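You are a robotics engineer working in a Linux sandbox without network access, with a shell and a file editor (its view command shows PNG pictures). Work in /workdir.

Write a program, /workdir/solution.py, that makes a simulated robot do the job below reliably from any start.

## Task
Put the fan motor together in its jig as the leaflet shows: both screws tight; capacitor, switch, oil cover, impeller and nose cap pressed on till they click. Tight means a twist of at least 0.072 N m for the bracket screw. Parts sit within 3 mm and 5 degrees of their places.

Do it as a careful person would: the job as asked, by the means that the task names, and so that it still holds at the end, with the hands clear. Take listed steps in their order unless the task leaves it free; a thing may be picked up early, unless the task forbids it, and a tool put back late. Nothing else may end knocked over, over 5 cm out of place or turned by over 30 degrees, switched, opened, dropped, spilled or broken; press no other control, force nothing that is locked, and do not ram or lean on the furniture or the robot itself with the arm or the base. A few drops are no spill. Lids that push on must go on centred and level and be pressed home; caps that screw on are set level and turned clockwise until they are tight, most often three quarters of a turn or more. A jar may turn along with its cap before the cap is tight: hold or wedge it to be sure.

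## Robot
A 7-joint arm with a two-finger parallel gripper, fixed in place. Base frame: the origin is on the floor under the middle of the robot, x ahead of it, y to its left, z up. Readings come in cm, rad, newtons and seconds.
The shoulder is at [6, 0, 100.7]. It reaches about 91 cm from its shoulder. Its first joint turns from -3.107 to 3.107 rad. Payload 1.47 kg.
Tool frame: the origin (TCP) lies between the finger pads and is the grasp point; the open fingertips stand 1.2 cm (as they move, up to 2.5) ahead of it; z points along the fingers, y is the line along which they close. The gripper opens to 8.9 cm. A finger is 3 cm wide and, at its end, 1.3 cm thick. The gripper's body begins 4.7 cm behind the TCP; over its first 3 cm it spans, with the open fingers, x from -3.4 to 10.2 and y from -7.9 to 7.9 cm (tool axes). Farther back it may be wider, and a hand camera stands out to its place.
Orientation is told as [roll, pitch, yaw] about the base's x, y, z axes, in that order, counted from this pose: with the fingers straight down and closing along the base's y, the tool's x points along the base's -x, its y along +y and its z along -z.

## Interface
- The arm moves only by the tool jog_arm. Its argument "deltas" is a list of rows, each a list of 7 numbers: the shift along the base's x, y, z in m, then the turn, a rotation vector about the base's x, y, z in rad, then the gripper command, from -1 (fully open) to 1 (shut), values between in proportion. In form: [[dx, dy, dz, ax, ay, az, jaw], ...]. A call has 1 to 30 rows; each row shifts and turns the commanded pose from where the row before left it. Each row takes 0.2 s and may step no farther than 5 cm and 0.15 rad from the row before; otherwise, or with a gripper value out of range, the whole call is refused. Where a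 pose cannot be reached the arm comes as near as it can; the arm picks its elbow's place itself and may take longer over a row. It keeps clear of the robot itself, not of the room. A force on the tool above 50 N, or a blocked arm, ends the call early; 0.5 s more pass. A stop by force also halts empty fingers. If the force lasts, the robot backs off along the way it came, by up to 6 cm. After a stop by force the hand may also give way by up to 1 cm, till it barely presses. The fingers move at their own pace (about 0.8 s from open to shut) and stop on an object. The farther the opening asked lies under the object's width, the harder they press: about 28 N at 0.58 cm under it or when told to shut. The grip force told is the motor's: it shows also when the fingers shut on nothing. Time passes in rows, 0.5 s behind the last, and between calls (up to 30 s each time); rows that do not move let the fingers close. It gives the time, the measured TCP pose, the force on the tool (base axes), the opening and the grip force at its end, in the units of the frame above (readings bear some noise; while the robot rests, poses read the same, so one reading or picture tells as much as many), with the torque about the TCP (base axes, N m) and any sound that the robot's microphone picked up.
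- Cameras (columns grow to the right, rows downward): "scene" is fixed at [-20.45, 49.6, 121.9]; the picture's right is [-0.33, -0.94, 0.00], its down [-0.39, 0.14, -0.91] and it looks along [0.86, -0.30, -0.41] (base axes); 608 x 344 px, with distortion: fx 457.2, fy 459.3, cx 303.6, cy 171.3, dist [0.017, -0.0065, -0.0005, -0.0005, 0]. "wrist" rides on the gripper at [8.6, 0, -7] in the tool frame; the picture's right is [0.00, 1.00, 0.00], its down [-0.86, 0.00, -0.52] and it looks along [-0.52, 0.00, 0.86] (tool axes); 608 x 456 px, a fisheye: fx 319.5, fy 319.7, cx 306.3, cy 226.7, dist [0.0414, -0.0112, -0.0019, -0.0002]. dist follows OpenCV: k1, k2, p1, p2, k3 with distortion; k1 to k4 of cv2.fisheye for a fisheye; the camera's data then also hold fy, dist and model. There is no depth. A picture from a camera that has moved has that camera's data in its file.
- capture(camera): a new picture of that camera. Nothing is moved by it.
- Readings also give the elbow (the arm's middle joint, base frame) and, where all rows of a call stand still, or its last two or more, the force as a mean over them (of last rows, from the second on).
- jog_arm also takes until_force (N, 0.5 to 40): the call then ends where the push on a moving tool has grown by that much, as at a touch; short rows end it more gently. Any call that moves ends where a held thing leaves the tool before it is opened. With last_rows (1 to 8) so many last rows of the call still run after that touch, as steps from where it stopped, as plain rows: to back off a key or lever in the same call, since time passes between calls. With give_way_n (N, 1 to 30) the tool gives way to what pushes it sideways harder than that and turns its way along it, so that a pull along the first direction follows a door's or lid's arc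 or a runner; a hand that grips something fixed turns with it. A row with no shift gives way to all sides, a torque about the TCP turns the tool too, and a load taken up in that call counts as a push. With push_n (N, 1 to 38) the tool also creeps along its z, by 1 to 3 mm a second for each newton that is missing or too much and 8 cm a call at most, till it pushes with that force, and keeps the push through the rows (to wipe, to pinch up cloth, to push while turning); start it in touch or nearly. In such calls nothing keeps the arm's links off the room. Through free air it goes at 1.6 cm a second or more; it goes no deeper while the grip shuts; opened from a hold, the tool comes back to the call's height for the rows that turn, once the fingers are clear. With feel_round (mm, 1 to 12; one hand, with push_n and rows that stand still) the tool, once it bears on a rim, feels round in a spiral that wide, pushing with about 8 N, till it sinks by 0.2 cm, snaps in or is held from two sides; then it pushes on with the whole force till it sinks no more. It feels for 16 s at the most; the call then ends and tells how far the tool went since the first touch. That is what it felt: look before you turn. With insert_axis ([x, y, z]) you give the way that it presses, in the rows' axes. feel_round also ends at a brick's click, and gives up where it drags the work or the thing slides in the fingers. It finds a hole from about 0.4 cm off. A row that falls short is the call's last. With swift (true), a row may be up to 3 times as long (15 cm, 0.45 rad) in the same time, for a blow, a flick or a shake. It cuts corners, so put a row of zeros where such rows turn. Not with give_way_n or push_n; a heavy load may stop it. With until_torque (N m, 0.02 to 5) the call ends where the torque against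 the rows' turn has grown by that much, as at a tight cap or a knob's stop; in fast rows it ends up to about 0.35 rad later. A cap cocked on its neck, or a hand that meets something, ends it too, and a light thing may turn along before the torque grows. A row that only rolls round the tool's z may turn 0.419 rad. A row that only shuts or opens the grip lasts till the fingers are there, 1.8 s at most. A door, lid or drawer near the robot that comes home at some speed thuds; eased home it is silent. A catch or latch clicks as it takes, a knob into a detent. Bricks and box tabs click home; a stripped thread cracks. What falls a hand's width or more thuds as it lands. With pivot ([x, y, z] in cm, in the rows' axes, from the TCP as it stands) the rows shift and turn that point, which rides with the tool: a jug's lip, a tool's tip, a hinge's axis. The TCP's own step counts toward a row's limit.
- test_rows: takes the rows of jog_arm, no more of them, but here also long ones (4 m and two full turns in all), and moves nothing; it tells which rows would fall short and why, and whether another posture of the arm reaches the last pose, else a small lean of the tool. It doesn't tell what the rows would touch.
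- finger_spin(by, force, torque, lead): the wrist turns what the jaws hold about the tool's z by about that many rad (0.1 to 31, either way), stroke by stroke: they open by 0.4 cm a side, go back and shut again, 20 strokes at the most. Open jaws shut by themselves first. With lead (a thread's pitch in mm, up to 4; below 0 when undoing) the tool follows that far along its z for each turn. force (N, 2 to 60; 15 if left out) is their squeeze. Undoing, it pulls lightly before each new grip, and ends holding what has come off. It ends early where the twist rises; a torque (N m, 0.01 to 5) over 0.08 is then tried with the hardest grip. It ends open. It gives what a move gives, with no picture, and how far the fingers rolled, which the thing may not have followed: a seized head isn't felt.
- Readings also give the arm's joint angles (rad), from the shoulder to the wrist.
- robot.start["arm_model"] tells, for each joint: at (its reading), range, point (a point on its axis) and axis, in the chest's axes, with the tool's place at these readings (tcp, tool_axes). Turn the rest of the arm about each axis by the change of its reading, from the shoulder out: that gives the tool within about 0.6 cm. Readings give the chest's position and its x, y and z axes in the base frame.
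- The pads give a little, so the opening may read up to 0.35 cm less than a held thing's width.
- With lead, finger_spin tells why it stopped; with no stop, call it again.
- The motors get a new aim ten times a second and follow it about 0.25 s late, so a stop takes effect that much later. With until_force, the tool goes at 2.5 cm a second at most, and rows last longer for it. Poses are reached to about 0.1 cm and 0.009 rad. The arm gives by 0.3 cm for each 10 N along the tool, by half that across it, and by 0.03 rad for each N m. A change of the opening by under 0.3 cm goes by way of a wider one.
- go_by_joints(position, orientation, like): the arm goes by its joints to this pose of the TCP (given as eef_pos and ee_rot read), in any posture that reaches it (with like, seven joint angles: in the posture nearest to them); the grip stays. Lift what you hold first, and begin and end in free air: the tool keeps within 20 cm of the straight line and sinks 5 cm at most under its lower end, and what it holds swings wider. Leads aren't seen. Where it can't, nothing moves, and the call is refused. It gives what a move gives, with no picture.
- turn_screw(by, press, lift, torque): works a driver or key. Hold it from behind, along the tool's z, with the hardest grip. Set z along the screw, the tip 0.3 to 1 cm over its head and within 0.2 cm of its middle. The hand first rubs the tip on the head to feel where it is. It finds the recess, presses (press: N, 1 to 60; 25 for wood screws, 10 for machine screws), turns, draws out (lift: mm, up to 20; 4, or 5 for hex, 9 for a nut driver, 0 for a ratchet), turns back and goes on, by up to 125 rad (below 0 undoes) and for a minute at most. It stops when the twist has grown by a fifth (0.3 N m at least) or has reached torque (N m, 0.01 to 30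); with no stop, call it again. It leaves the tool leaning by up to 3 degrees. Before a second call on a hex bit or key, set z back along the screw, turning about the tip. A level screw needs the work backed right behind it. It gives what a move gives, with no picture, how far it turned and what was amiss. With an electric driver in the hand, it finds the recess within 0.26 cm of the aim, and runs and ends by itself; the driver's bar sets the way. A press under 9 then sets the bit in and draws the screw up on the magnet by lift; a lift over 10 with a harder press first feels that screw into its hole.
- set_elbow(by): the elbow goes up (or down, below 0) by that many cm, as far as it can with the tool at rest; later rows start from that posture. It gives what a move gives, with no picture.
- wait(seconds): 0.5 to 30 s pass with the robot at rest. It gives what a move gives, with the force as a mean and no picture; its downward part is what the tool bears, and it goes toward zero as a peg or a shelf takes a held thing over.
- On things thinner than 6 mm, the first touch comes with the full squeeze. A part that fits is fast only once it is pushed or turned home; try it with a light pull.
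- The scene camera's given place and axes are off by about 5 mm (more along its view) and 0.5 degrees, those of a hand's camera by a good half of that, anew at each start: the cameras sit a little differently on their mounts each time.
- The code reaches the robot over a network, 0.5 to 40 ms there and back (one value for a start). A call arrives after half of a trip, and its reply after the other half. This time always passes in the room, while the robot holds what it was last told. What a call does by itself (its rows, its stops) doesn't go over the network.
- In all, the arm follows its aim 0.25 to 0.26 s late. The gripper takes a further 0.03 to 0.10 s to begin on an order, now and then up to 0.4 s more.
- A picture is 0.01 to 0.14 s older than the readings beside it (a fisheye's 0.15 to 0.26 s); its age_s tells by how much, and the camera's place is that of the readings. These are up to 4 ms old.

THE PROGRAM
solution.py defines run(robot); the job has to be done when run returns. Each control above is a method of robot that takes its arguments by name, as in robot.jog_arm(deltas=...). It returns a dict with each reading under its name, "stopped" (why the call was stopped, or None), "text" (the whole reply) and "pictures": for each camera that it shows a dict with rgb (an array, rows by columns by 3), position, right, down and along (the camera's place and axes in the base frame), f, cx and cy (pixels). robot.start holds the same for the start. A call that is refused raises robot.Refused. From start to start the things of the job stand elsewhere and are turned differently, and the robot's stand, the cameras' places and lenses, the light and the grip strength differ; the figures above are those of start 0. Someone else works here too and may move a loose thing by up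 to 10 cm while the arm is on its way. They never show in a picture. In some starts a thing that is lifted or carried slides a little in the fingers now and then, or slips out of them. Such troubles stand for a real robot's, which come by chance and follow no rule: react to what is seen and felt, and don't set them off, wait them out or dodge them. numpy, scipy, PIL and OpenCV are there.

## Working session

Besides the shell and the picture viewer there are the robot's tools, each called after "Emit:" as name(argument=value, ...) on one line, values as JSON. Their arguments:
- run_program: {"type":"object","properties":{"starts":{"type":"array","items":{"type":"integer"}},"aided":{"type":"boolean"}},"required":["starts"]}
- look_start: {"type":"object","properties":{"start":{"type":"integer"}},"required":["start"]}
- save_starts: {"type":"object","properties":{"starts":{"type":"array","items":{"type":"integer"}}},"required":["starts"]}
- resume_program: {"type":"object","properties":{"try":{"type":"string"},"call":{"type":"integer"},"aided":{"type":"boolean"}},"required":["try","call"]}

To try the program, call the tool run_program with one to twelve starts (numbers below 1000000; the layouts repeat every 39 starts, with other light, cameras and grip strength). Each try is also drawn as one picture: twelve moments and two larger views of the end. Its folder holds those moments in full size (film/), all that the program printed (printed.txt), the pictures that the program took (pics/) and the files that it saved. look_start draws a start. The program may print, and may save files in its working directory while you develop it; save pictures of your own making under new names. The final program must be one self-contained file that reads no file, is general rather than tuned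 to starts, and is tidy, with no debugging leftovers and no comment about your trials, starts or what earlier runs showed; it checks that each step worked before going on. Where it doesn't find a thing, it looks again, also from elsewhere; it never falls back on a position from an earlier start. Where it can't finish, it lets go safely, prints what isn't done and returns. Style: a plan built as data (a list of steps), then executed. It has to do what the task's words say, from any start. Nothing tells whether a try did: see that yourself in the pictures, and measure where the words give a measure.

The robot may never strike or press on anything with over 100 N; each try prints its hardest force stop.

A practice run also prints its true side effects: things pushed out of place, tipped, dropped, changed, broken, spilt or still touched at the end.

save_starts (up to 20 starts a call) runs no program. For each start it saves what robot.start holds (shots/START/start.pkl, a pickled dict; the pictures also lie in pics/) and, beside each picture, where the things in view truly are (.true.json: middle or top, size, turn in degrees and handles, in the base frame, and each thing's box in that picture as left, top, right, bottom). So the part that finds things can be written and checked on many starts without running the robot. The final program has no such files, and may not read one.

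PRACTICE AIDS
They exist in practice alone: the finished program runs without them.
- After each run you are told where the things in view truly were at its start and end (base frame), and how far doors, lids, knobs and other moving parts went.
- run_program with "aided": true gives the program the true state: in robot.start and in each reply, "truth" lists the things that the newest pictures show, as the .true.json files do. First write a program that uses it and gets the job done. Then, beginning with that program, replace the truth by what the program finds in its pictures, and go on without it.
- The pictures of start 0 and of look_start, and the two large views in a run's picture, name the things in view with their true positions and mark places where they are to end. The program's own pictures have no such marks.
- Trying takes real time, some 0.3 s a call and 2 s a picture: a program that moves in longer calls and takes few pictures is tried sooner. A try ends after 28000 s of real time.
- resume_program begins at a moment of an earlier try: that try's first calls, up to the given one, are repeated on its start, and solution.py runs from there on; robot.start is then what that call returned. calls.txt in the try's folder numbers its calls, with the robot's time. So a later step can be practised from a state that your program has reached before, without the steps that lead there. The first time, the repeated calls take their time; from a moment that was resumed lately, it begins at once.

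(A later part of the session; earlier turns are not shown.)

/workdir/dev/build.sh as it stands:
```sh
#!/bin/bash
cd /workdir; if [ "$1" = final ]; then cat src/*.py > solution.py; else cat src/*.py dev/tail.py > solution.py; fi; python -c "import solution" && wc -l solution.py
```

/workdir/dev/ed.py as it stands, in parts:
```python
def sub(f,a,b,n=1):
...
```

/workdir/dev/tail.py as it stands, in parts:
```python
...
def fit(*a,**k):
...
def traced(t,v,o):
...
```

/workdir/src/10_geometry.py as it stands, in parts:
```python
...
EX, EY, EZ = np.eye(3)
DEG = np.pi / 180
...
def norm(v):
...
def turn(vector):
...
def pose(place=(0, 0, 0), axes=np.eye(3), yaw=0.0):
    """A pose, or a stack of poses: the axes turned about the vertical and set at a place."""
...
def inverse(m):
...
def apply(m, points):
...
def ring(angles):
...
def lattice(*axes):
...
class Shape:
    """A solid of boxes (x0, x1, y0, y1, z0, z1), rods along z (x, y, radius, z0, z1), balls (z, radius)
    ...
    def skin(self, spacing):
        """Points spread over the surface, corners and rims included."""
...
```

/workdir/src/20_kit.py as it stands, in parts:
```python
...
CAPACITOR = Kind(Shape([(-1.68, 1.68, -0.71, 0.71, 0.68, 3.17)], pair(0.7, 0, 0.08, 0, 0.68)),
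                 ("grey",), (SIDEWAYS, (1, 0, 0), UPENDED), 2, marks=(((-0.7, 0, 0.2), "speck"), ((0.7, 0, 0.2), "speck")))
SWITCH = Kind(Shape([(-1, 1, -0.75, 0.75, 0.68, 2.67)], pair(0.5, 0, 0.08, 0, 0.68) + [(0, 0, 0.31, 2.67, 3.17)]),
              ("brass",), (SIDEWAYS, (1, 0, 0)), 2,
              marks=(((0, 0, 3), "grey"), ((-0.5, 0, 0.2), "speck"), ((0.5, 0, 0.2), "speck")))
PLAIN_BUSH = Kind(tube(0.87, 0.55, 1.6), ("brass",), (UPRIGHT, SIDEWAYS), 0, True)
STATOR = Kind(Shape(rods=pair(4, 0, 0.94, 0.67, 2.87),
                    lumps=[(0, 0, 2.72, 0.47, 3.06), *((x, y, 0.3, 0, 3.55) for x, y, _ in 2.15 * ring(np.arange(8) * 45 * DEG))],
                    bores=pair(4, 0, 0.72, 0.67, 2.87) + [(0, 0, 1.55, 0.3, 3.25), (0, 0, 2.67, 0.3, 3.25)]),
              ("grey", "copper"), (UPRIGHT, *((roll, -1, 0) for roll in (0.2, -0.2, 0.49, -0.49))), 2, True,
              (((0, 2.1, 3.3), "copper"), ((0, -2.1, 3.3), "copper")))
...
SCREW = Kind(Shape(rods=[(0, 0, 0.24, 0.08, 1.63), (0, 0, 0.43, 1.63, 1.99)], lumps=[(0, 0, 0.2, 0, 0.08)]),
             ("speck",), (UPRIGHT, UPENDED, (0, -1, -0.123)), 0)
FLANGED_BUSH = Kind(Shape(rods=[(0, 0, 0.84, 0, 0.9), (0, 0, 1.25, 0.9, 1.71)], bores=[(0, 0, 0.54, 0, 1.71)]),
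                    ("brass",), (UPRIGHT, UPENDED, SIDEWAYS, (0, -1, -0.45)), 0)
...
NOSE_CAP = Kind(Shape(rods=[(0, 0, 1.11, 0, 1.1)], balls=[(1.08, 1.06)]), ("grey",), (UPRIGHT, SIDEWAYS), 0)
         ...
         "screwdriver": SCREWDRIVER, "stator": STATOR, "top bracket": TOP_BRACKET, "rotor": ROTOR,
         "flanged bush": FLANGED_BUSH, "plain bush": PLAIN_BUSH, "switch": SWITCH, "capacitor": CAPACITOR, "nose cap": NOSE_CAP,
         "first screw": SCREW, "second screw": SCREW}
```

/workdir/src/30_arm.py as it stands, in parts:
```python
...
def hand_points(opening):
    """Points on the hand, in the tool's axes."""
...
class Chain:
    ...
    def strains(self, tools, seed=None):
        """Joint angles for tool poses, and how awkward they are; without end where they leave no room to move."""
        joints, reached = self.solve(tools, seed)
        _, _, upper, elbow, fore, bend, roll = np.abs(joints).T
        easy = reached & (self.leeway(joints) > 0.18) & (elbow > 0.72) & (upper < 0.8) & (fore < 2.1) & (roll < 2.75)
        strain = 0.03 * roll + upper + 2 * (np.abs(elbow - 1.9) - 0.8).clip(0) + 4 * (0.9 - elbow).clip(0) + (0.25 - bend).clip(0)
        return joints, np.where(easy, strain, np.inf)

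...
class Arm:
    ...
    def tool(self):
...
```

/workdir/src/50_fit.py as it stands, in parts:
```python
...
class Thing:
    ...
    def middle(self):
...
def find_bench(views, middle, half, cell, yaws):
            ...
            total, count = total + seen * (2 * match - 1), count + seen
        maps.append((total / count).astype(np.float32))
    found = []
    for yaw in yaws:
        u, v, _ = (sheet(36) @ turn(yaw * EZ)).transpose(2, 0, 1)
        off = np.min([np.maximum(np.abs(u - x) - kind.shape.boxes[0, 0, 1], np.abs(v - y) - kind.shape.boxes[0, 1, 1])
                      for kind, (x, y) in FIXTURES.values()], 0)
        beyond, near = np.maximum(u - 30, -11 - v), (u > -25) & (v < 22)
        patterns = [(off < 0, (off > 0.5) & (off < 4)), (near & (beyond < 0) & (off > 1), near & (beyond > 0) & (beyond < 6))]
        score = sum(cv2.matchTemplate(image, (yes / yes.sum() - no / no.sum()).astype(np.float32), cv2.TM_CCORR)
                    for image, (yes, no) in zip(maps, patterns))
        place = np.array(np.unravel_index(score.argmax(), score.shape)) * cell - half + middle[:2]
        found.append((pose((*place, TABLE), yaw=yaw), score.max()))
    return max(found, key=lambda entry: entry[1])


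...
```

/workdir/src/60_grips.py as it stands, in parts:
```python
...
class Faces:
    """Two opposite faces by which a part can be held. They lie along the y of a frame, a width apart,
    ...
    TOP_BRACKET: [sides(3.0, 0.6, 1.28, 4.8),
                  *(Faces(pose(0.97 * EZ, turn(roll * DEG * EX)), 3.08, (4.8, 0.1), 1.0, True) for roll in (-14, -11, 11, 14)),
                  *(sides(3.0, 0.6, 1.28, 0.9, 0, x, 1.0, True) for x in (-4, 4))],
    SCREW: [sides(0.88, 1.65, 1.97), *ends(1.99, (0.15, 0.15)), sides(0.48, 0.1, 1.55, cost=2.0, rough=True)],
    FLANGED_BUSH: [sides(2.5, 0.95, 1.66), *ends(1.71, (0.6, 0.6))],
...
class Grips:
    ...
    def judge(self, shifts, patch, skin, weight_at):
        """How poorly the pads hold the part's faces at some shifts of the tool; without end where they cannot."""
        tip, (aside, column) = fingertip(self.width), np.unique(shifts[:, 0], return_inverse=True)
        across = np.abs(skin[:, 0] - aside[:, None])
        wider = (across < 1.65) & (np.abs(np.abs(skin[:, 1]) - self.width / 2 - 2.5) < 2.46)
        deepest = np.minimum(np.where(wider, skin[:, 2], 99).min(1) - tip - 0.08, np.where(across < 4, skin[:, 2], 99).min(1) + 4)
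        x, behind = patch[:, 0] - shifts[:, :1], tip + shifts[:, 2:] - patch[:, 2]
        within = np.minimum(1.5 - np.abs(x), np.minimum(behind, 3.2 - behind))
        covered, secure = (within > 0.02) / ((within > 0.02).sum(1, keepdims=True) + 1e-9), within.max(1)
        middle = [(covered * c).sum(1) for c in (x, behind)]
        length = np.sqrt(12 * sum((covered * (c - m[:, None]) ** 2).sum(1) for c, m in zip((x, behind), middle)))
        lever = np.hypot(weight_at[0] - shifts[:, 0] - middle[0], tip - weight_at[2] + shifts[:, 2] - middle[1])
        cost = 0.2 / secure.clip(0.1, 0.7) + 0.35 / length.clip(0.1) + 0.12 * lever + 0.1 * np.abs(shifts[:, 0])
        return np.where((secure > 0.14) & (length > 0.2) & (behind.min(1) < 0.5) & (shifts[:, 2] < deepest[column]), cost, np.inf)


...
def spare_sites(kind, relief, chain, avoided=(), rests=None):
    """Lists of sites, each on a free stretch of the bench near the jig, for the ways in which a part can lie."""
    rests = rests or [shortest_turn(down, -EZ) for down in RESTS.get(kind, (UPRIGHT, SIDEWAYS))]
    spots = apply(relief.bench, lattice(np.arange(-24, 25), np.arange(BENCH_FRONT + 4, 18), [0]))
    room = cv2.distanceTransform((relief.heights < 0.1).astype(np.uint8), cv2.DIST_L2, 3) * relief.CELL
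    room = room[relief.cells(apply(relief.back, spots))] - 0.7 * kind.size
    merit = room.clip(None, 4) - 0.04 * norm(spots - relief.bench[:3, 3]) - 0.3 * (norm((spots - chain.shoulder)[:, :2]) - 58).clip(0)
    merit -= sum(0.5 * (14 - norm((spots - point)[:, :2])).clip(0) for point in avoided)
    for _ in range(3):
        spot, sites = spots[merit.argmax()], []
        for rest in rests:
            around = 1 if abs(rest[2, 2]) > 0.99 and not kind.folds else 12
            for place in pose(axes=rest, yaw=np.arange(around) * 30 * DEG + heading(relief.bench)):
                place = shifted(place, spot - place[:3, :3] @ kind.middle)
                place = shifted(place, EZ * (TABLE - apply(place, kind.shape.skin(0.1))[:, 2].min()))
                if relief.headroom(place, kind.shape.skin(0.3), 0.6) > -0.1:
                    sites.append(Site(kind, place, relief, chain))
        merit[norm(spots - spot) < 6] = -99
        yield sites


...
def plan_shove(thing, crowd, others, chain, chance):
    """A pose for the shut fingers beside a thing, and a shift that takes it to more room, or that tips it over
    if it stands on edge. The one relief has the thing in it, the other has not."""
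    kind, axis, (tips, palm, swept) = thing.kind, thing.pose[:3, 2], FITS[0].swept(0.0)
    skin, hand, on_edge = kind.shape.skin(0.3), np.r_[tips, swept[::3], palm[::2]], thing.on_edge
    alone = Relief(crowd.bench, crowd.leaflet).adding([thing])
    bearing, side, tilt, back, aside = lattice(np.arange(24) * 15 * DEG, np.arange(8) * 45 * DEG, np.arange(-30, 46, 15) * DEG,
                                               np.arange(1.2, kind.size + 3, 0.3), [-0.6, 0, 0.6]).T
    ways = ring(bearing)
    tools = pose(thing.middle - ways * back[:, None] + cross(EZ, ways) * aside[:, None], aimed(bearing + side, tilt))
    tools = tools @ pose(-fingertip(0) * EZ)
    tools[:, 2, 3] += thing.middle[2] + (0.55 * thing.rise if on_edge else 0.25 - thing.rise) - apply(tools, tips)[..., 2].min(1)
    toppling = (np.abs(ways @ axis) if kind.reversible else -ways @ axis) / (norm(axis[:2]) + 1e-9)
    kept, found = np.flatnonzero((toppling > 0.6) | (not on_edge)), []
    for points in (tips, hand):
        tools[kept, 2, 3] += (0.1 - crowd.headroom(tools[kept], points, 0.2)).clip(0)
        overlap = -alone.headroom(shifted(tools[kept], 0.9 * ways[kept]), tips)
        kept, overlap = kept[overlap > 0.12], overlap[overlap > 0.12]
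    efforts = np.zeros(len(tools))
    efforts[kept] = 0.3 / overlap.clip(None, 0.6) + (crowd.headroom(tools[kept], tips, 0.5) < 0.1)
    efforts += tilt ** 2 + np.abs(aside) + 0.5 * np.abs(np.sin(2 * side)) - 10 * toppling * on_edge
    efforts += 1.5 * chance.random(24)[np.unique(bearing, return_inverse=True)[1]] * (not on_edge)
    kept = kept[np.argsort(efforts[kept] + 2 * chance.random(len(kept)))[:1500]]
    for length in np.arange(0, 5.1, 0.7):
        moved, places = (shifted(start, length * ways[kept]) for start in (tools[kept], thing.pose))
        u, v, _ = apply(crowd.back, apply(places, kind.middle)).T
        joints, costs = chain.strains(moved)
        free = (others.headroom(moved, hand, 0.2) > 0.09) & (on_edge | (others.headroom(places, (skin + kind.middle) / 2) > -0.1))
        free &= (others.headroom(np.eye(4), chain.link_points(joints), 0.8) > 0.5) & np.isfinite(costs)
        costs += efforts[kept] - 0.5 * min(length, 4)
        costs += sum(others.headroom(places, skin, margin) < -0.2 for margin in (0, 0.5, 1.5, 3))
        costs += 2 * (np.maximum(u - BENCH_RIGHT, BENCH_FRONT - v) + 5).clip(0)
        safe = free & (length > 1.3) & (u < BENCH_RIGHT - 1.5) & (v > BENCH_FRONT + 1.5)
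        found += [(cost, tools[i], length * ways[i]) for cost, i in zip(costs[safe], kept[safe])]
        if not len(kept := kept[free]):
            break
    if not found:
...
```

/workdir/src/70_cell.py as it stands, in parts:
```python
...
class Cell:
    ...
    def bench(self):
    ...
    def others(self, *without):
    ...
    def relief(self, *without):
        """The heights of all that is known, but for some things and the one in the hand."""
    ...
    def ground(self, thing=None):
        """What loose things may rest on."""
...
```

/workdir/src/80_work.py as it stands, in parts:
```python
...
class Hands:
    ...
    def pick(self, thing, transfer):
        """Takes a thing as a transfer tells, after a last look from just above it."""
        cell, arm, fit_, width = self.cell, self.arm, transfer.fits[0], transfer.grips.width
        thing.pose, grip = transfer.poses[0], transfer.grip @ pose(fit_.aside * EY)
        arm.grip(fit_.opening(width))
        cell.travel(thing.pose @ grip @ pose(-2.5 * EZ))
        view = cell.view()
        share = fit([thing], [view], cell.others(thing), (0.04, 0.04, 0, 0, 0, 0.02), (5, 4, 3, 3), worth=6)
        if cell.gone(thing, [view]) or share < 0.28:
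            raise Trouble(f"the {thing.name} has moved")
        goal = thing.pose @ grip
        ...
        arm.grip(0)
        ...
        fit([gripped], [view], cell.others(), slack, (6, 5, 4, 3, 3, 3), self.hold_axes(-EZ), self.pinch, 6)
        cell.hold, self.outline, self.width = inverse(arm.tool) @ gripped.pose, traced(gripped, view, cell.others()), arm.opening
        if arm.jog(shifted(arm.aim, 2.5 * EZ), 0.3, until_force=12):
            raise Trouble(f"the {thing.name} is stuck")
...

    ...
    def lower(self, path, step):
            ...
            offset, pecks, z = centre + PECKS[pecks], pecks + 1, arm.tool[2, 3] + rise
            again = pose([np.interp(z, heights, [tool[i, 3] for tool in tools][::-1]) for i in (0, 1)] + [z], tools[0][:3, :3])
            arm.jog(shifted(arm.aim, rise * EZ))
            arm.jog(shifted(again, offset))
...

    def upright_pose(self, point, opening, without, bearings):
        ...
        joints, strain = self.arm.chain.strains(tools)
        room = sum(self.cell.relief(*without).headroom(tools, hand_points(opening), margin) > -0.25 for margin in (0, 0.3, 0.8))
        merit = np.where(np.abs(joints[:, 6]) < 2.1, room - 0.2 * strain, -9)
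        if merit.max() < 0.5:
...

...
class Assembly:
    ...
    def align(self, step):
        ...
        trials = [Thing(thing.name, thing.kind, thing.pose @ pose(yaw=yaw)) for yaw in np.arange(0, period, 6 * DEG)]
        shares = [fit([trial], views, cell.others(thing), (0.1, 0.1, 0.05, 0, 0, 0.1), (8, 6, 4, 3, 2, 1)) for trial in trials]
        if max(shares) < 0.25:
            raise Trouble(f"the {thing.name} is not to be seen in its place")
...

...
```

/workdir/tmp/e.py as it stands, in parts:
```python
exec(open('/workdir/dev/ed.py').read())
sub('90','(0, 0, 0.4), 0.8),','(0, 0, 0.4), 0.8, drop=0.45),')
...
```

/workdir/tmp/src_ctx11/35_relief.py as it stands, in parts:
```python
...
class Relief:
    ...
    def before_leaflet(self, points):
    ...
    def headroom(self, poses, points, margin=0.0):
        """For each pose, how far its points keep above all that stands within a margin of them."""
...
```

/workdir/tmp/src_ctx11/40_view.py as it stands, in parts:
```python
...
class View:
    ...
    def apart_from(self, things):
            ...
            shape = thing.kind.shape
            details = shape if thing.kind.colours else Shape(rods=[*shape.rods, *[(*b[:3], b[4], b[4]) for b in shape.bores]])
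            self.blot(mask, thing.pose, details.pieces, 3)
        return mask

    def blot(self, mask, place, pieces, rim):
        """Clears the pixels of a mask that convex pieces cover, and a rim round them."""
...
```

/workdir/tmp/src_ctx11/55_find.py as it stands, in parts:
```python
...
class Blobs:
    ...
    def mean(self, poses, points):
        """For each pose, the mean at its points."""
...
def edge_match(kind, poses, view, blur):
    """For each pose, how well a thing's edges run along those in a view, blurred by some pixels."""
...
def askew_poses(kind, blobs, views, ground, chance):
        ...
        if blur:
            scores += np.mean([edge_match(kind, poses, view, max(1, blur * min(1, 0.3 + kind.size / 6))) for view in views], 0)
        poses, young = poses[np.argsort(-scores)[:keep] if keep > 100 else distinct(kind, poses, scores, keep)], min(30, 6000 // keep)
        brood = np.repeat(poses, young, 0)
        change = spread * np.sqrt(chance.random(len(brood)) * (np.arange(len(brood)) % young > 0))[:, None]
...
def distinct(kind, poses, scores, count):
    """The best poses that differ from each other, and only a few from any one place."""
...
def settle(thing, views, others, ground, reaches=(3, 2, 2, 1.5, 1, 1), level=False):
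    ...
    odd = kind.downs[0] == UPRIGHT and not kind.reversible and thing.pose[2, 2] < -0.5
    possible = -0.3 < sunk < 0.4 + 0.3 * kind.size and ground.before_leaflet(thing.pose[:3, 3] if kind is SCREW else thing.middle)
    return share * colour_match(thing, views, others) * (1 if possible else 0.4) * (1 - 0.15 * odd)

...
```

```bash
cd /workdir && cp -r src tmp/src_ctx12 && cat dev/ed.py && python - <<'E'
exec(open('dev/ed.py').read())
sub('20','''                    lumps=[(0, 0, 2.72, 0.47, 3.06), *((x, y, 0.3, 0, 3.55) for x, y, _ in 2.15 * ring(np.arange(8) * 45 * DEG))],
''','''                    lumps=[(0, 0, 2.72, 0.47, 3.06),
                           *((x, y, 0.3, 0, 3.55) for x, y, _ in 2.15 * ring(np.arange(8) * 45 * DEG))],
''')
sub('20','''         "flanged bush": FLANGED_BUSH, "plain bush": PLAIN_BUSH, "switch": SWITCH, "capacitor": CAPACITOR, "nose cap": NOSE_CAP,
         "first screw": SCREW, "second screw": SCREW}''','''         "flanged bush": FLANGED_BUSH, "plain bush": PLAIN_BUSH, "switch": SWITCH, "capacitor": CAPACITOR,
         "nose cap": NOSE_CAP, "first screw": SCREW, "second screw": SCREW}''')
sub('30','''        strain = 0.03 * roll + upper + 2 * (np.abs(elbow - 1.9) - 0.8).clip(0) + 4 * (0.9 - elbow).clip(0) + (0.25 - bend).clip(0)
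''','''        strain = 0.03 * roll + upper + (0.25 - bend).clip(0)
        strain += 2 * (np.abs(elbow - 1.9) - 0.8).clip(0) + 4 * (0.9 - elbow).clip(0)
''')
sub('40','''            details = shape if thing.kind.colours else Shape(rods=[*shape.rods, *[(*b[:3], b[4], b[4]) for b in shape.bores]])
            self.blot(mask, thing.pose, details.pieces, 3)
''','''            if not thing.kind.colours:
                shape = Shape(rods=[*shape.rods, *[(*bore[:3], bore[4], bore[4]) for bore in shape.bores]])
            self.blot(mask, thing.pose, shape.pieces, 3)
''')
sub('50','''        patterns = [(off < 0, (off > 0.5) & (off < 4)), (near & (beyond < 0) & (off > 1), near & (beyond > 0) & (beyond < 6))]
''','''        patterns = [(off < 0, (off > 0.5) & (off < 4)),
                    (near & (beyond < 0) & (off > 1), near & (beyond > 0) & (beyond < 6))]
''')
sub('55','''            scores += np.mean([edge_match(kind, poses, view, max(1, blur * min(1, 0.3 + kind.size / 6))) for view in views], 0)
        poses, young = poses[np.argsort(-scores)[:keep] if keep > 100 else distinct(kind, poses, scores, keep)], min(30, 6000 // keep)
''','''            blur = max(1, blur * min(1, 0.3 + kind.size / 6))
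            scores += np.mean([edge_match(kind, poses, view, blur) for view in views], 0)
        poses = poses[np.argsort(-scores)[:keep] if keep > 100 else distinct(kind, poses, scores, keep)]
        young = min(30, 6000 // keep)
''')
sub('55','''    possible = -0.3 < sunk < 0.4 + 0.3 * kind.size and ground.before_leaflet(thing.pose[:3, 3] if kind is SCREW else thing.middle)
''','''    spot = thing.pose[:3, 3] if kind is SCREW else thing.middle
    possible = -0.3 < sunk < 0.4 + 0.3 * kind.size and ground.before_leaflet(spot)
''')
sub('60','''                  *(Faces(pose(0.97 * EZ, turn(roll * DEG * EX)), 3.08, (4.8, 0.1), 1.0, True) for roll in (-14, -11, 11, 14)),
''','''                  *(Faces(pose(0.97 * EZ, turn(roll * DEG * EX)), 3.08, (4.8, 0.1), 1.0, True)
                    for roll in (-14, -11, 11, 14)),
''')
sub('60','''        deepest = np.minimum(np.where(wider, skin[:, 2], 99).min(1) - tip - 0.08, np.where(across < 4, skin[:, 2], 99).min(1) + 4)
''','''        deepest = np.minimum(np.where(wider, skin[:, 2], 99).min(1) - tip - 0.08,
                             np.where(across < 4, skin[:, 2], 99).min(1) + 4)
''')
sub('60','''        return np.where((secure > 0.14) & (length > 0.2) & (behind.min(1) < 0.5) & (shifts[:, 2] < deepest[column]), cost, np.inf)
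''','''        holds = (secure > 0.14) & (length > 0.2) & (behind.min(1) < 0.5) & (shifts[:, 2] < deepest[column])
        return np.where(holds, cost, np.inf)
''')
sub('60','''    merit = room.clip(None, 4) - 0.04 * norm(spots - relief.bench[:3, 3]) - 0.3 * (norm((spots - chain.shoulder)[:, :2]) - 58).clip(0)
''','''    merit = room.clip(None, 4) - 0.04 * norm(spots - relief.bench[:3, 3])
    merit -= 0.3 * (norm((spots - chain.shoulder)[:, :2]) - 58).clip(0)
''')
sub('60','''    bearing, side, tilt, back, aside = lattice(np.arange(24) * 15 * DEG, np.arange(8) * 45 * DEG, np.arange(-30, 46, 15) * DEG,
                                               np.arange(1.2, kind.size + 3, 0.3), [-0.6, 0, 0.6]).T
''','''    angles = np.arange(0, 360, 15) * DEG, np.arange(0, 360, 45) * DEG, np.arange(-30, 46, 15) * DEG
    bearing, side, tilt, back, aside = lattice(*angles, np.arange(1.2, kind.size + 3, 0.3), [-0.6, 0, 0.6]).T
''')
sub('60','''    tools[:, 2, 3] += thing.middle[2] + (0.55 * thing.rise if on_edge else 0.25 - thing.rise) - apply(tools, tips)[..., 2].min(1)
''','''    level = thing.middle[2] + (0.55 * thing.rise if on_edge else 0.25 - thing.rise)
    tools[:, 2, 3] += level - apply(tools, tips)[..., 2].min(1)
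''')
sub('60','''        free = (others.headroom(moved, hand, 0.2) > 0.09) & (on_edge | (others.headroom(places, (skin + kind.middle) / 2) > -0.1))
''','''        free = others.headroom(moved, hand, 0.2) > 0.09
        free &= on_edge | (others.headroom(places, (skin + kind.middle) / 2) > -0.1)
''')
sub('80','''        cell.hold, self.outline, self.width = inverse(arm.tool) @ gripped.pose, traced(gripped, view, cell.others()), arm.opening
''','''        cell.hold, self.width = inverse(arm.tool) @ gripped.pose, arm.opening
        self.outline = traced(gripped, view, cell.others())
''')
sub('80','''            again = pose([np.interp(z, heights, [tool[i, 3] for tool in tools][::-1]) for i in (0, 1)] + [z], tools[0][:3, :3])
''','''            x, y = (np.interp(z, heights, [tool[i, 3] for tool in tools][::-1]) for i in (0, 1))
            again = pose((x, y, z), tools[0][:3, :3])
''')
sub('80','''        room = sum(self.cell.relief(*without).headroom(tools, hand_points(opening), margin) > -0.25 for margin in (0, 0.3, 0.8))
''','''        relief = self.cell.relief(*without)
        room = sum(relief.headroom(tools, hand_points(opening), margin) > -0.25 for margin in (0, 0.3, 0.8))
''')
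sub('80','''        shares = [fit([trial], views, cell.others(thing), (0.1, 0.1, 0.05, 0, 0, 0.1), (8, 6, 4, 3, 2, 1)) for trial in trials]
''','''        slack = 0.1, 0.1, 0.05, 0, 0, 0.1
        shares = [fit([trial], views, cell.others(thing), slack, (8, 6, 4, 3, 2, 1)) for trial in trials]
''')
E
awk 'length>125 {print FILENAME": "FNR": "length}' src/*.py; awk 'length>120' src/*.py | wc -l; echo "dict(n={'plain bush':2,'stator':2,'rotor':1,'switch':1},upto=6)" > tmp/stress.txt; dev/build.sh
```

```text
def sub(f,a,b,n=1):
    f='/workdir/src/'+[x for x in __import__('os').listdir('/workdir/src') if x.startswith(f)][0] if len(f)==2 else f
    s=open(f).read(); assert s.count(a)>=1,(f,a); assert n==0 or s.count(a)==n,(f,a,s.count(a)); open(f,'w').write(s.replace(a,b))
def cut(f,a,b,new):
    f='/workdir/src/'+[x for x in __import__('os').listdir('/workdir/src') if x.startswith(f)][0] if len(f)==2 else f
    s=open(f).read(); assert s.count(a)==1,(a,s.count(a)); i=s.index(a); j=s.index(b,i+1) if b else len(s); open(f,'w').write(s[:i]+new+s[j:])
29
2556 solution.py
```

Emit:
run_program(starts=[60,61,63,66,68], aided=true)

```text
start 60: the program ran to its end; ended at 631 s after 413 calls; force stops 0; side effects: none; picture: runs/054_start60/film.png
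truly, at the start (base frame, cm): motor foot bracket middle [26.0, 47.5, 76.8], turned 28.0 degrees; plain bush middle [52.1, 17.2, 74.8], turned -124.0 degrees; wound stator middle [38.9, 53.6, 75.8], turned -50.0 degrees; rotor middle [47.5, 22.0, 79.3], turned -127.0 degrees; shaft spacer middle [57.8, 18.2, 74.5], turned -34.0 degrees; motor top bracket middle [44.6, 59.5, 74.6], turned -52.0 degrees; flanged bush middle [53.0, 33.7, 74.8], turned -135.0 degrees; run capacitor middle [50.5, 39.1, 74.7], turned 4.0 degrees; bracket screw middle [43.1, 23.6, 75.0], turned -45.0 degrees; bracket screw middle [48.9, 15.3, 75.0], turned -179.0 degrees; speed switch middle [38.2, 24.6, 74.7], turned 129.0 degrees; oil cover middle [32.1, 38.6, 74.6], turned -76.0 degrees; fan impeller middle [52.2, 47.5, 75.1], turned -45.0 degrees; nose cap middle [35.1, 30.1, 75.0], turned -39.0 degrees; protection card middle [25.7, 66.3, 76.3], turned -45.0 degrees; yellow link bar middle [15.2, 62.6, 74.8], turned -45.0 degrees
truly, at the end (base frame, cm): motor foot bracket middle [41.9, 34.7, 78.0], turned -45.0 degrees; wound stator middle [41.9, 34.6, 78.3], turned -45.0 degrees; rotor middle [41.9, 34.6, 81.0], turned -113.0 degrees; shaft spacer middle [57.8, 18.2, 74.5], turned -34.0 degrees; motor top bracket middle [44.6, 59.5, 74.6], turned -52.0 degrees; flanged bush middle [53.0, 33.7, 74.8], turned -135.0 degrees; run capacitor middle [38.7, 31.5, 77.4], turned -45.0 degrees; bracket screw middle [43.1, 23.6, 75.0], turned -45.0 degrees; bracket screw middle [48.9, 15.3, 75.0], turned -179.0 degrees; speed switch middle [45.2, 37.9, 77.4], turned 135.0 degrees; oil cover middle [31.8, 38.4, 74.6], turned -78.0 degrees; fan impeller middle [52.2, 47.5, 75.1], turned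 -45.0 degrees; nose cap middle [35.1, 30.1, 75.0], turned -39.0 degrees; green cross screwdriver middle [66.6, 34.9, 75.5], turned -52.0 degrees; protection card middle [25.7, 66.3, 76.3], turned -45.0 degrees; leaflet middle [62.4, 63.2, 87.3], turned -47.0 degrees
Trouble in fitting the switch: dev drop.
Trouble in fitting the plain bush: dev drop.
Trouble in fitting the stator: dev drop.
Trouble in fitting the stator: dev drop.
Trouble in fitting the rotor: dev drop.

start 61: the program ran to its end; ended at 1384 s after 738 calls; force stops 0; side effects: fan rotor on the floor; picture: runs/054_start61/film.png
truly, at the start (base frame, cm): motor foot bracket middle [25.7, 40.9, 76.8], turned 24.0 degrees; plain bush middle [55.0, 13.0, 74.8], turned -23.0 degrees; wound stator middle [37.2, 48.9, 75.8], turned 136.0 degrees; rotor middle [35.2, 35.4, 79.3], turned 70.0 degrees; shaft spacer middle [56.0, 29.7, 74.5], turned -33.0 degrees; motor top bracket middle [44.3, 55.5, 74.6], turned 130.0 degrees; flanged bush middle [51.5, 8.5, 74.8], turned -158.0 degrees; run capacitor middle [36.1, 19.5, 74.7], turned 137.0 degrees; bracket screw middle [44.9, 16.3, 75.0], turned 161.0 degrees; bracket screw middle [45.8, 18.7, 75.0], turned -129.0 degrees; speed switch middle [53.9, 24.9, 75.7], turned -46.0 degrees; oil cover middle [55.9, 5.5, 74.6], turned 114.0 degrees; fan impeller middle [50.4, 43.1, 75.1], turned -44.0 degrees; nose cap middle [48.8, 13.0, 75.0], turned 128.0 degrees; blue link bar middle [8.8, 52.0, 74.8], turned -45.0 degrees; yellow link bar middle [15.2, 55.5, 74.8], turned -45.0 degrees
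truly, at the end (base frame, cm): motor foot bracket middle [41.9, 27.7, 78.0], turned -45.0 degrees; plain bush middle [41.7, 27.6, 76.7], turned -44.0 degrees; wound stator middle [41.8, 27.6, 78.3], turned -44.0 degrees; shaft spacer middle [56.0, 29.7, 74.5], turned -33.0 degrees; motor top bracket middle [44.3, 55.5, 74.6], turned 130.0 degrees; flanged bush middle [51.5, 8.5, 74.8], turned -158.0 degrees; run capacitor middle [38.7, 24.4, 77.4], turned 135.0 degrees; bracket screw middle [44.9, 16.3, 75.0], turned 161.0 degrees; bracket screw middle [45.8, 18.7, 75.0], turned -129.0 degrees; speed switch middle [45.1, 30.8, 77.3], turned 135.0 degrees; oil cover middle [55.9, 5.5, 74.6], turned 114.0 degrees; fan impeller middle [56.6, 43.8, 75.5], turned 2.0 degrees; nose cap middle [48.8, 13.0, 75.0], turned 128.0 degrees; green cross screwdriver middle [64.7, 27.5, 75.5], turned -47.0 degrees; protection card middle [25.7, 59.2, 76.3], turned -45.0 degrees; leaflet middle [66.4, 52.2, 87.3], turned -45.0 degrees
Trouble in fitting the switch: dev drop.
Trouble in fitting the plain bush: dev drop.
Trouble in fitting the plain bush: dev drop.
Trouble in fitting the stator: dev drop.
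Trouble in fitting the stator: dev drop.
Trouble in fitting the rotor: dev drop.
Trouble in fitting the rotor: there is no way to take the rotor.
Trouble in fitting the rotor: there is no way to take the rotor.
Trouble in fitting the rotor: there is no way to take the rotor.
Trouble in fitting the rotor: there is no way to take the rotor.
Trouble in fitting the rotor: there is no way to take the rotor.
Trouble in fitting the rotor: there is no way to take the rotor.
Trouble in fitting the rotor: there is no way to take the rotor.
Trouble in fitting the rotor: there is no way to take the rotor.
Trouble in fitting the rotor: there is no way to take the rotor.
Stopped: there is no way to take the rotor. Not done: fitting the rotor.

start 63: the program ran to its end; ended at 1014 s after 624 calls; force stops 0; side effects: none; picture: runs/054_start63/film.png
truly, at the start (base frame, cm): motor foot bracket middle [18.7, 43.4, 76.8], turned -2.0 degrees; plain bush middle [28.0, 26.9, 74.8], turned -170.0 degrees; wound stator middle [29.4, 51.9, 75.8], turned 110.0 degrees; rotor middle [49.6, 16.8, 79.3], turned 77.0 degrees; shaft spacer middle [35.8, 20.1, 74.5], turned -57.0 degrees; motor top bracket middle [33.8, 62.3, 74.6], turned 152.0 degrees; flanged bush middle [41.8, 20.8, 74.8], turned 173.0 degrees; run capacitor middle [44.5, 12.9, 74.7], turned -60.0 degrees; bracket screw middle [54.0, 13.4, 75.0], turned -4.0 degrees; speed switch middle [22.3, 31.6, 74.7], turned 140.0 degrees; oil cover middle [45.2, 25.1, 74.6], turned 147.0 degrees; fan impeller middle [44.1, 47.5, 75.1], turned -44.0 degrees; nose cap middle [45.3, 32.9, 75.0], turned -119.0 degrees; green cross screwdriver middle [59.4, 35.8, 75.5], turned -48.0 degrees
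truly, at the end (base frame, cm): motor foot bracket middle [34.7, 34.8, 78.0], turned -45.0 degrees; wound stator middle [34.6, 34.7, 78.3], turned 135.0 degrees; rotor middle [34.6, 34.7, 81.0], turned 79.0 degrees; shaft spacer middle [35.8, 20.1, 74.5], turned -57.0 degrees; motor top bracket middle [33.8, 62.3, 74.6], turned 152.0 degrees; flanged bush middle [41.8, 20.8, 74.8], turned 173.0 degrees; run capacitor middle [31.4, 31.6, 77.4], turned -45.0 degrees; bracket screw middle [54.0, 13.4, 75.0], turned -4.0 degrees; bracket screw middle [63.5, 25.3, 75.0], turned 46.0 degrees; speed switch middle [37.8, 38.0, 77.3], turned 135.0 degrees; oil cover middle [45.2, 25.1, 74.6], turned 147.0 degrees; fan impeller middle [44.1, 47.5, 75.1], turned -44.0 degrees; nose cap middle [45.3, 32.9, 75.0], turned -119.0 degrees; green cross screwdriver middle [59.4, 35.8, 75.5], turned -48.0 degrees; protection card middle [18.6, 66.3, 76.3], turned -45.0 degrees; leaflet middle [62.8, 56.1, 87.3], turned -46.0 degrees
Trouble in fitting the switch: dev drop.
Trouble in fitting the plain bush: dev drop.
Trouble in fitting the plain bush: the fingers did not close on the plain bush.
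Trouble in fitting the plain bush: dev drop.
Trouble in fitting the plain bush: the plain bush is not in its place.
Trouble in fitting the stator: dev drop.
Trouble in fitting the stator: dev drop.
Trouble in fitting the rotor: dev drop.

start 66: the program ran to its end; ended at 1943 s after 1022 calls; force stops 0; side effects: none; picture: runs/054_start66/film.png
truly, at the start (base frame, cm): motor foot bracket middle [41.4, -32.9, 76.8], turned -25.0 degrees; plain bush middle [28.1, -34.6, 74.8], turned -141.0 degrees; wound stator middle [49.0, -42.7, 75.8], turned -130.0 degrees; rotor middle [13.4, -52.3, 79.3], turned -100.0 degrees; shaft spacer middle [10.4, -55.7, 74.5], turned 7.0 degrees; motor top bracket middle [56.7, -46.2, 74.6], turned -124.0 degrees; flanged bush middle [3.1, -61.8, 74.8], turned 74.0 degrees; run capacitor middle [31.8, -64.8, 74.7], turned -145.0 degrees; bracket screw middle [7.8, -59.0, 75.0], turned -16.0 degrees; bracket screw middle [10.3, -64.3, 75.0], turned 16.0 degrees; speed switch middle [16.5, -56.0, 74.7], turned 61.0 degrees; oil cover middle [13.6, -60.2, 74.6], turned -133.0 degrees; fan impeller middle [40.5, -59.2, 75.1], turned -135.0 degrees; nose cap middle [16.4, -74.8, 75.0], turned 93.0 degrees; blue link bar middle [52.0, -15.9, 74.8], turned -135.0 degrees; yellow link bar middle [55.5, -22.3, 74.8], turned -135.0 degrees
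truly, at the end (base frame, cm): motor foot bracket middle [27.8, -48.9, 78.0], turned -135.0 degrees; wound stator middle [27.7, -48.8, 78.3], turned -135.0 degrees; rotor middle [26.9, -48.2, 83.1], turned -91.0 degrees; shaft spacer middle [10.4, -55.7, 74.5], turned 7.0 degrees; motor top bracket middle [56.7, -46.2, 74.6], turned -124.0 degrees; flanged bush middle [3.1, -61.8, 74.8], turned 74.0 degrees; run capacitor middle [24.6, -45.6, 77.4], turned -135.0 degrees; bracket screw middle [7.8, -59.0, 75.0], turned -16.0 degrees; bracket screw middle [10.3, -64.3, 75.0], turned 16.0 degrees; speed switch middle [30.9, -52.1, 77.3], turned -135.0 degrees; oil cover middle [13.6, -60.2, 74.6], turned -133.0 degrees; fan impeller middle [42.0, -66.7, 77.3], turned -163.0 degrees; nose cap middle [16.4, -74.8, 75.0], turned 93.0 degrees; green cross screwdriver middle [28.9, -75.3, 75.5], turned -138.0 degrees; protection card middle [59.2, -32.8, 76.3], turned -135.0 degrees; leaflet middle [52.2, -73.5, 87.3], turned -135.0 degrees
Trouble in fitting the switch: dev drop.
Trouble in fitting the switch: the switch has moved.
Trouble in fitting the plain bush: dev drop.
Trouble in fitting the plain bush: dev drop.
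Trouble in fitting the stator: dev drop.
Trouble in fitting the stator: dev drop.
Trouble in fitting the rotor: dev drop.
Trouble in fitting the rotor: the rotor is not in its place.
Trouble in fitting the rotor: there is no way to take the rotor.
Trouble in fitting the rotor: there is no way to take the rotor.
Trouble in fitting the rotor: there is no way to take the rotor.
Trouble in fitting the rotor: there is no way to take the rotor.
Trouble in fitting the rotor: there is no way to take the rotor.
Trouble in fitting the rotor: there is no way to take the rotor.
Trouble in fitting the rotor: there is no way to take the rotor.
Trouble in fitting the rotor: there is no way to take the rotor.
Stopped: there is no way to take the rotor. Not done: fitting the rotor.

start 68: the program ran to its end; ended at 886 s after 547 calls; force stops 0; side effects: none; picture: runs/054_start68/film.png
truly, at the start (base frame, cm): motor foot bracket middle [29.2, 35.3, 76.8], turned 95.0 degrees; plain bush middle [41.6, 11.8, 74.8], turned -73.0 degrees; wound stator middle [42.0, 41.3, 75.8], turned 127.0 degrees; rotor middle [33.8, 23.9, 79.3], turned 70.0 degrees; shaft spacer middle [57.1, 10.8, 74.5], turned 49.0 degrees; motor top bracket middle [44.7, 52.2, 74.6], turned -31.0 degrees; flanged bush middle [62.7, 5.4, 74.8], turned -15.0 degrees; run capacitor middle [64.9, 10.3, 75.0], turned 45.0 degrees; speed switch middle [75.0, 11.8, 74.7], turned -115.0 degrees; oil cover middle [51.8, 8.8, 74.6], turned -153.0 degrees; fan impeller middle [56.2, 36.2, 75.1], turned -45.0 degrees; nose cap middle [51.8, 16.6, 75.0], turned 40.0 degrees; blue link bar middle [12.4, 48.4, 74.8], turned -45.0 degrees; yellow link bar middle [18.7, 52.0, 74.8], turned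 -45.0 degrees; lithium cell middle [23.5, 61.0, 77.6], turned -45.0 degrees; protection card middle [29.2, 55.7, 76.3], turned -45.0 degrees
truly, at the end (base frame, cm): motor foot bracket middle [45.3, 24.2, 78.0], turned -45.0 degrees; wound stator middle [45.2, 24.1, 78.3], turned -45.0 degrees; rotor middle [45.1, 24.0, 81.0], turned 64.0 degrees; shaft spacer middle [57.1, 10.8, 74.5], turned 49.0 degrees; motor top bracket middle [44.7, 52.2, 74.6], turned -31.0 degrees; flanged bush middle [62.7, 5.4, 74.8], turned -15.0 degrees; run capacitor middle [42.0, 20.9, 77.4], turned 135.0 degrees; bracket screw middle [56.1, 3.8, 75.0], turned 101.0 degrees; bracket screw middle [43.9, 12.5, 75.0], turned 52.0 degrees; speed switch middle [48.5, 27.3, 77.3], turned -45.0 degrees; oil cover middle [51.8, 8.8, 74.6], turned -153.0 degrees; fan impeller middle [58.4, 36.5, 75.1], turned -40.0 degrees; nose cap middle [51.8, 16.6, 75.0], turned 40.0 degrees; green cross screwdriver middle [71.7, 25.3, 75.5], turned -40.0 degrees; protection card middle [29.2, 55.7, 76.3], turned -45.0 degrees; leaflet middle [70.9, 48.6, 87.3], turned -46.0 degrees
Trouble in fitting the switch: the switch has moved.
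Trouble in fitting the switch: dev drop.
Trouble in fitting the capacitor: the capacitor does not go in.
Trouble in fitting the plain bush: dev drop.
Trouble in fitting the plain bush: a spot cannot be looked at.
Trouble in fitting the plain bush: dev drop.
Trouble in fitting the stator: dev drop.
Trouble in fitting the stator: dev drop.
Trouble in fitting the rotor: dev drop.
```

```bash
cd /workdir; cat dev/lc.sh; W=210 dev/lc.sh 054_start61 'DROP rotor' 'Stopped' 40; echo ----; W=210 dev/lc.sh 054_start66 'DROP rotor' 'Stopped' 50
```

```text
#!/bin/bash
# lc.sh run from to maxlines : compact log between two patterns
sed -n "/$2/,/$3/p" /workdir/runs/$1/log.txt | grep -vE "${5:-gripped}" | sed 's/truth-est/te/; s/  */ /g; s/the held thing left the tool.*/SLIP/; s/\[ /[/g; s/\b0\././g; s/Trouble in fitting the//; s/^ //' | cut -c1-${W:-190} | head -${4:-40}
[492] DROP rotor f .73 [-5.21 2.34 10.29]
[494] ##  rotor: dev drop.
[498] ['heard: thud']
[503] examine rotor v100 False .03 [-5.2 2.35 4.53] tilt 37.8 te [-67.97 4.8 -78.29] tilt 90
[521] examine rotor v106 True .24 [13.74 16.33 1.18] tilt 92.5 te [-92.96 8.9 -73.71] tilt 90
[521] SHOVE rotor tilt 92.5 te [-92.96 8.9 -73.71] tilt 90
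[521] ##  rotor: there is no way to take the rotor.
[536] examine rotor v110 True .26 [13.71 16.3 1.34] tilt 98.9 te [-92.99 8.81 -73.71] tilt 90
[536] SHOVE rotor tilt 98.9 te [-92.99 8.81 -73.71] tilt 90
[536] ##  rotor: there is no way to take the rotor.
[551] examine rotor v114 True .20 [13.73 16.28 1.34] tilt 98.9 te [-92.95 8.86 -73.71] tilt 90
[551] SHOVE rotor tilt 98.9 te [-92.95 8.86 -73.71] tilt 90
[551] ##  rotor: there is no way to take the rotor.
[566] examine rotor v118 False .27 [13.73 16.28 1.34] tilt 98.9 te [-92.95 8.86 -73.71] tilt 90
[587] examine rotor v125 False .14 [13.73 16.28 1.34] tilt 98.9 te [-92.95 8.86 -73.71] tilt 90
[596] examine rotor v128 False .09 [13.73 16.28 1.34] tilt 98.9 te [-92.95 8.86 -73.71] tilt 90
[602] examine rotor v130 False .07 [13.73 16.28 1.34] tilt 98.9 te [-92.95 8.86 -73.71] tilt 90
[611] examine rotor v133 True .23 [13.48 16.39 1.34] tilt 98.9 te [-92.78 8.68 -73.71] tilt 90
[611] SHOVE rotor tilt 98.9 te [-92.78 8.68 -73.71] tilt 90
[611] ##  rotor: there is no way to take the rotor.
[626] examine rotor v137 True .20 [13.55 16.42 1.34] tilt 98.9 te [-92.85 8.71 -73.71] tilt 90
[626] SHOVE rotor tilt 98.9 te [-92.85 8.71 -73.71] tilt 90
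[626] ##  rotor: there is no way to take the rotor.
[641] examine rotor v141 True .22 [13.49 16.39 1.34] tilt 98.9 te [-92.77 8.71 -73.71] tilt 90
[641] SHOVE rotor tilt 98.9 te [-92.77 8.71 -73.71] tilt 90
[641] ##  rotor: there is no way to take the rotor.
[656] examine rotor v145 True .24 [13.7 16.45 1.23] tilt 93.3 te [-93. 8.8 -73.74] tilt 90
[656] SHOVE rotor tilt 93.3 te [-93. 8.8 -73.74] tilt 90
[656] ##  rotor: there is no way to take the rotor.
[671] examine rotor v149 True .21 [13.69 16.31 1.34] tilt 98.9 te [-92.95 8.82 -73.71] tilt 90
[671] SHOVE rotor tilt 98.9 te [-92.95 8.82 -73.71] tilt 90
[671] ##  rotor: there is no way to take the rotor.
[686] examine rotor v153 False .17 [13.69 16.31 1.34] tilt 98.9 te [-92.95 8.82 -73.71] tilt 90
[707] examine rotor v160 False .18 [13.69 16.31 1.34] tilt 98.9 te [-92.95 8.82 -73.71] tilt 90
[719] examine rotor v164 False .08 [13.69 16.31 1.34] tilt 98.9 te [-92.95 8.82 -73.71] tilt 90
[725] examine rotor v166 False .07 [13.69 16.31 1.34] tilt 98.9 te [-92.95 8.82 -73.71] tilt 90
[737] examine rotor v170 True .20 [13.65 16.44 1.34] tilt 98.9 te [-92.94 8.76 -73.71] tilt 90
[737] SHOVE rotor tilt 98.9 te [-92.94 8.76 -73.71] tilt 90
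[737] ##  rotor: there is no way to take the rotor.
[737] ## Stopped: there is no way to take the rotor. Not done: fitting the rotor.
----
[535] DROP rotor f 1.00 [.11 .03 14.95]
[537] ##  rotor: dev drop.
[560] inspect v114 rotor False score .13 [.02 -.01 3.96] tilt .1 te [.27 -.52 -1.81] tilt 6 foot [-.09 .08]
[560] ##  rotor: the rotor is not in its place.
[577] examine rotor v118 False .13 [-.03 .04 9.44] tilt .1 te [.27 -.52 -1.81] tilt 6
[598] examine rotor v125 False .15 [-.03 .04 9.44] tilt .1 te [.27 -.52 -1.81] tilt 6
[604] examine rotor v127 False .04 [-.03 .04 9.44] tilt .1 te [.27 -.52 -1.81] tilt 6
[616] examine rotor v131 False .14 [-.03 .04 9.44] tilt .1 te [.27 -.52 -1.81] tilt 6
[630] examine rotor v135 False .16 [-.03 .04 9.44] tilt .1 te [.27 -.52 -1.81] tilt 6
[672] examine rotor v148 False .08 [-.03 .04 9.44] tilt .1 te [.27 -.52 -1.81] tilt 6
[687] examine rotor v152 True .19 [15.08 19.77 1.34] tilt 98.9 te [-2. 25.16 7.99] tilt 6
[687] GONE impeller v152
[693] examine impeller v154 True .42 [1.84 23.54 3.15] tilt 36.6 te [-1.08 -.82 .17] tilt 37
[693] SHOVE rotor tilt 98.9 te [-2. 25.16 7.99] tilt 6
[693] ##  rotor: there is no way to take the rotor.
[709] examine rotor v158 False .18 [15.08 19.77 1.34] tilt 98.9 te [-2. 25.16 7.99] tilt 6
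[726] examine rotor v163 False .09 [15.08 19.77 1.34] tilt 98.9 te [-2.7 25.86 7.99] tilt 6
[738] examine rotor v167 True .16 [15.24 19.84 1.34] tilt 98.9 te [-2.55 25.95 7.99] tilt 6
[738] SHOVE rotor tilt 98.9 te [-2.55 25.95 7.99] tilt 6
[738] ##  rotor: there is no way to take the rotor.
[755] examine rotor v171 False .17 [15.24 19.84 1.34] tilt 98.9 te [-2.55 25.95 7.99] tilt 6
[778] examine rotor v178 True .18 [15.04 19.74 1.34] tilt 98.9 te [-2.71 25.81 7.99] tilt 6
[778] SHOVE rotor tilt 98.9 te [-2.71 25.81 7.99] tilt 6
[778] ##  rotor: there is no way to take the rotor.
[795] examine rotor v182 False .17 [15.04 19.74 1.34] tilt 98.9 te [-2.71 25.81 7.99] tilt 6
[823] examine rotor v189 False .19 [15.04 19.74 1.34] tilt 98.9 te [-2.71 25.81 7.99] tilt 6
[830] examine rotor v191 True .28 [15.14 19.8 1.34] tilt 98.9 te [-2.65 25.89 7.99] tilt 6
[830] SHOVE rotor tilt 98.9 te [-2.65 25.89 7.99] tilt 6
[830] ##  rotor: there is no way to take the rotor.
[845] examine rotor v195 False .14 [15.14 19.8 1.34] tilt 98.9 te [-2.65 25.89 7.99] tilt 6
[863] examine rotor v201 False .10 [15.14 19.8 1.34] tilt 98.9 te [-2.65 25.89 7.99] tilt 6
[878] examine rotor v205 True .16 [11.3 19.62 1.33] tilt 98.9 te [-5.11 22.91 7.99] tilt 6
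[878] SHOVE rotor tilt 98.9 te [-5.11 22.91 7.99] tilt 6
[878] ##  rotor: there is no way to take the rotor.
[893] examine rotor v209 False .19 [11.3 19.62 1.33] tilt 98.9 te [-5.11 22.91 7.99] tilt 6
[915] examine rotor v216 False .17 [11.3 19.62 1.33] tilt 98.9 te [-5.41 23.31 7.99] tilt 13
[923] examine rotor v218 False .08 [11.3 19.62 1.33] tilt 98.9 te [-5.41 23.31 7.99] tilt 13
[935] examine rotor v222 True .18 [15.02 19.73 1.34] tilt 98.9 te [-2.99 26.17 7.99] tilt 13
[935] SHOVE rotor tilt 98.9 te [-2.99 26.17 7.99] tilt 13
[935] ##  rotor: there is no way to take the rotor.
[951] examine rotor v226 True .18 [15.19 19.82 1.33] tilt 98.9 te [-2.91 26.33 7.99] tilt 13
[951] SHOVE rotor tilt 98.9 te [-2.91 26.33 7.99] tilt 13
[951] ##  rotor: there is no way to take the rotor.
[967] examine rotor v230 False .18 [15.19 19.82 1.33] tilt 98.9 te [-2.91 26.33 7.99] tilt 13
[989] examine rotor v237 False .14 [15.19 19.82 1.33] tilt 98.9 te [-2.91 26.33 7.99] tilt 13
[1004] examine rotor v241 False .13 [15.19 19.82 1.33] tilt 98.9 te [-2.91 26.33 7.99] tilt 13
[1017] examine rotor v245 True .17 [15.2 19.79 1.34] tilt 98.9 te [-2.85 26.27 7.99] tilt 13
[1017] SHOVE rotor tilt 98.9 te [-2.85 26.27 7.99] tilt 13
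[1017] ##  rotor: there is no way to take the rotor.
[1017] ## Stopped: there is no way to take the rotor. Not done: fitting the rotor.
```

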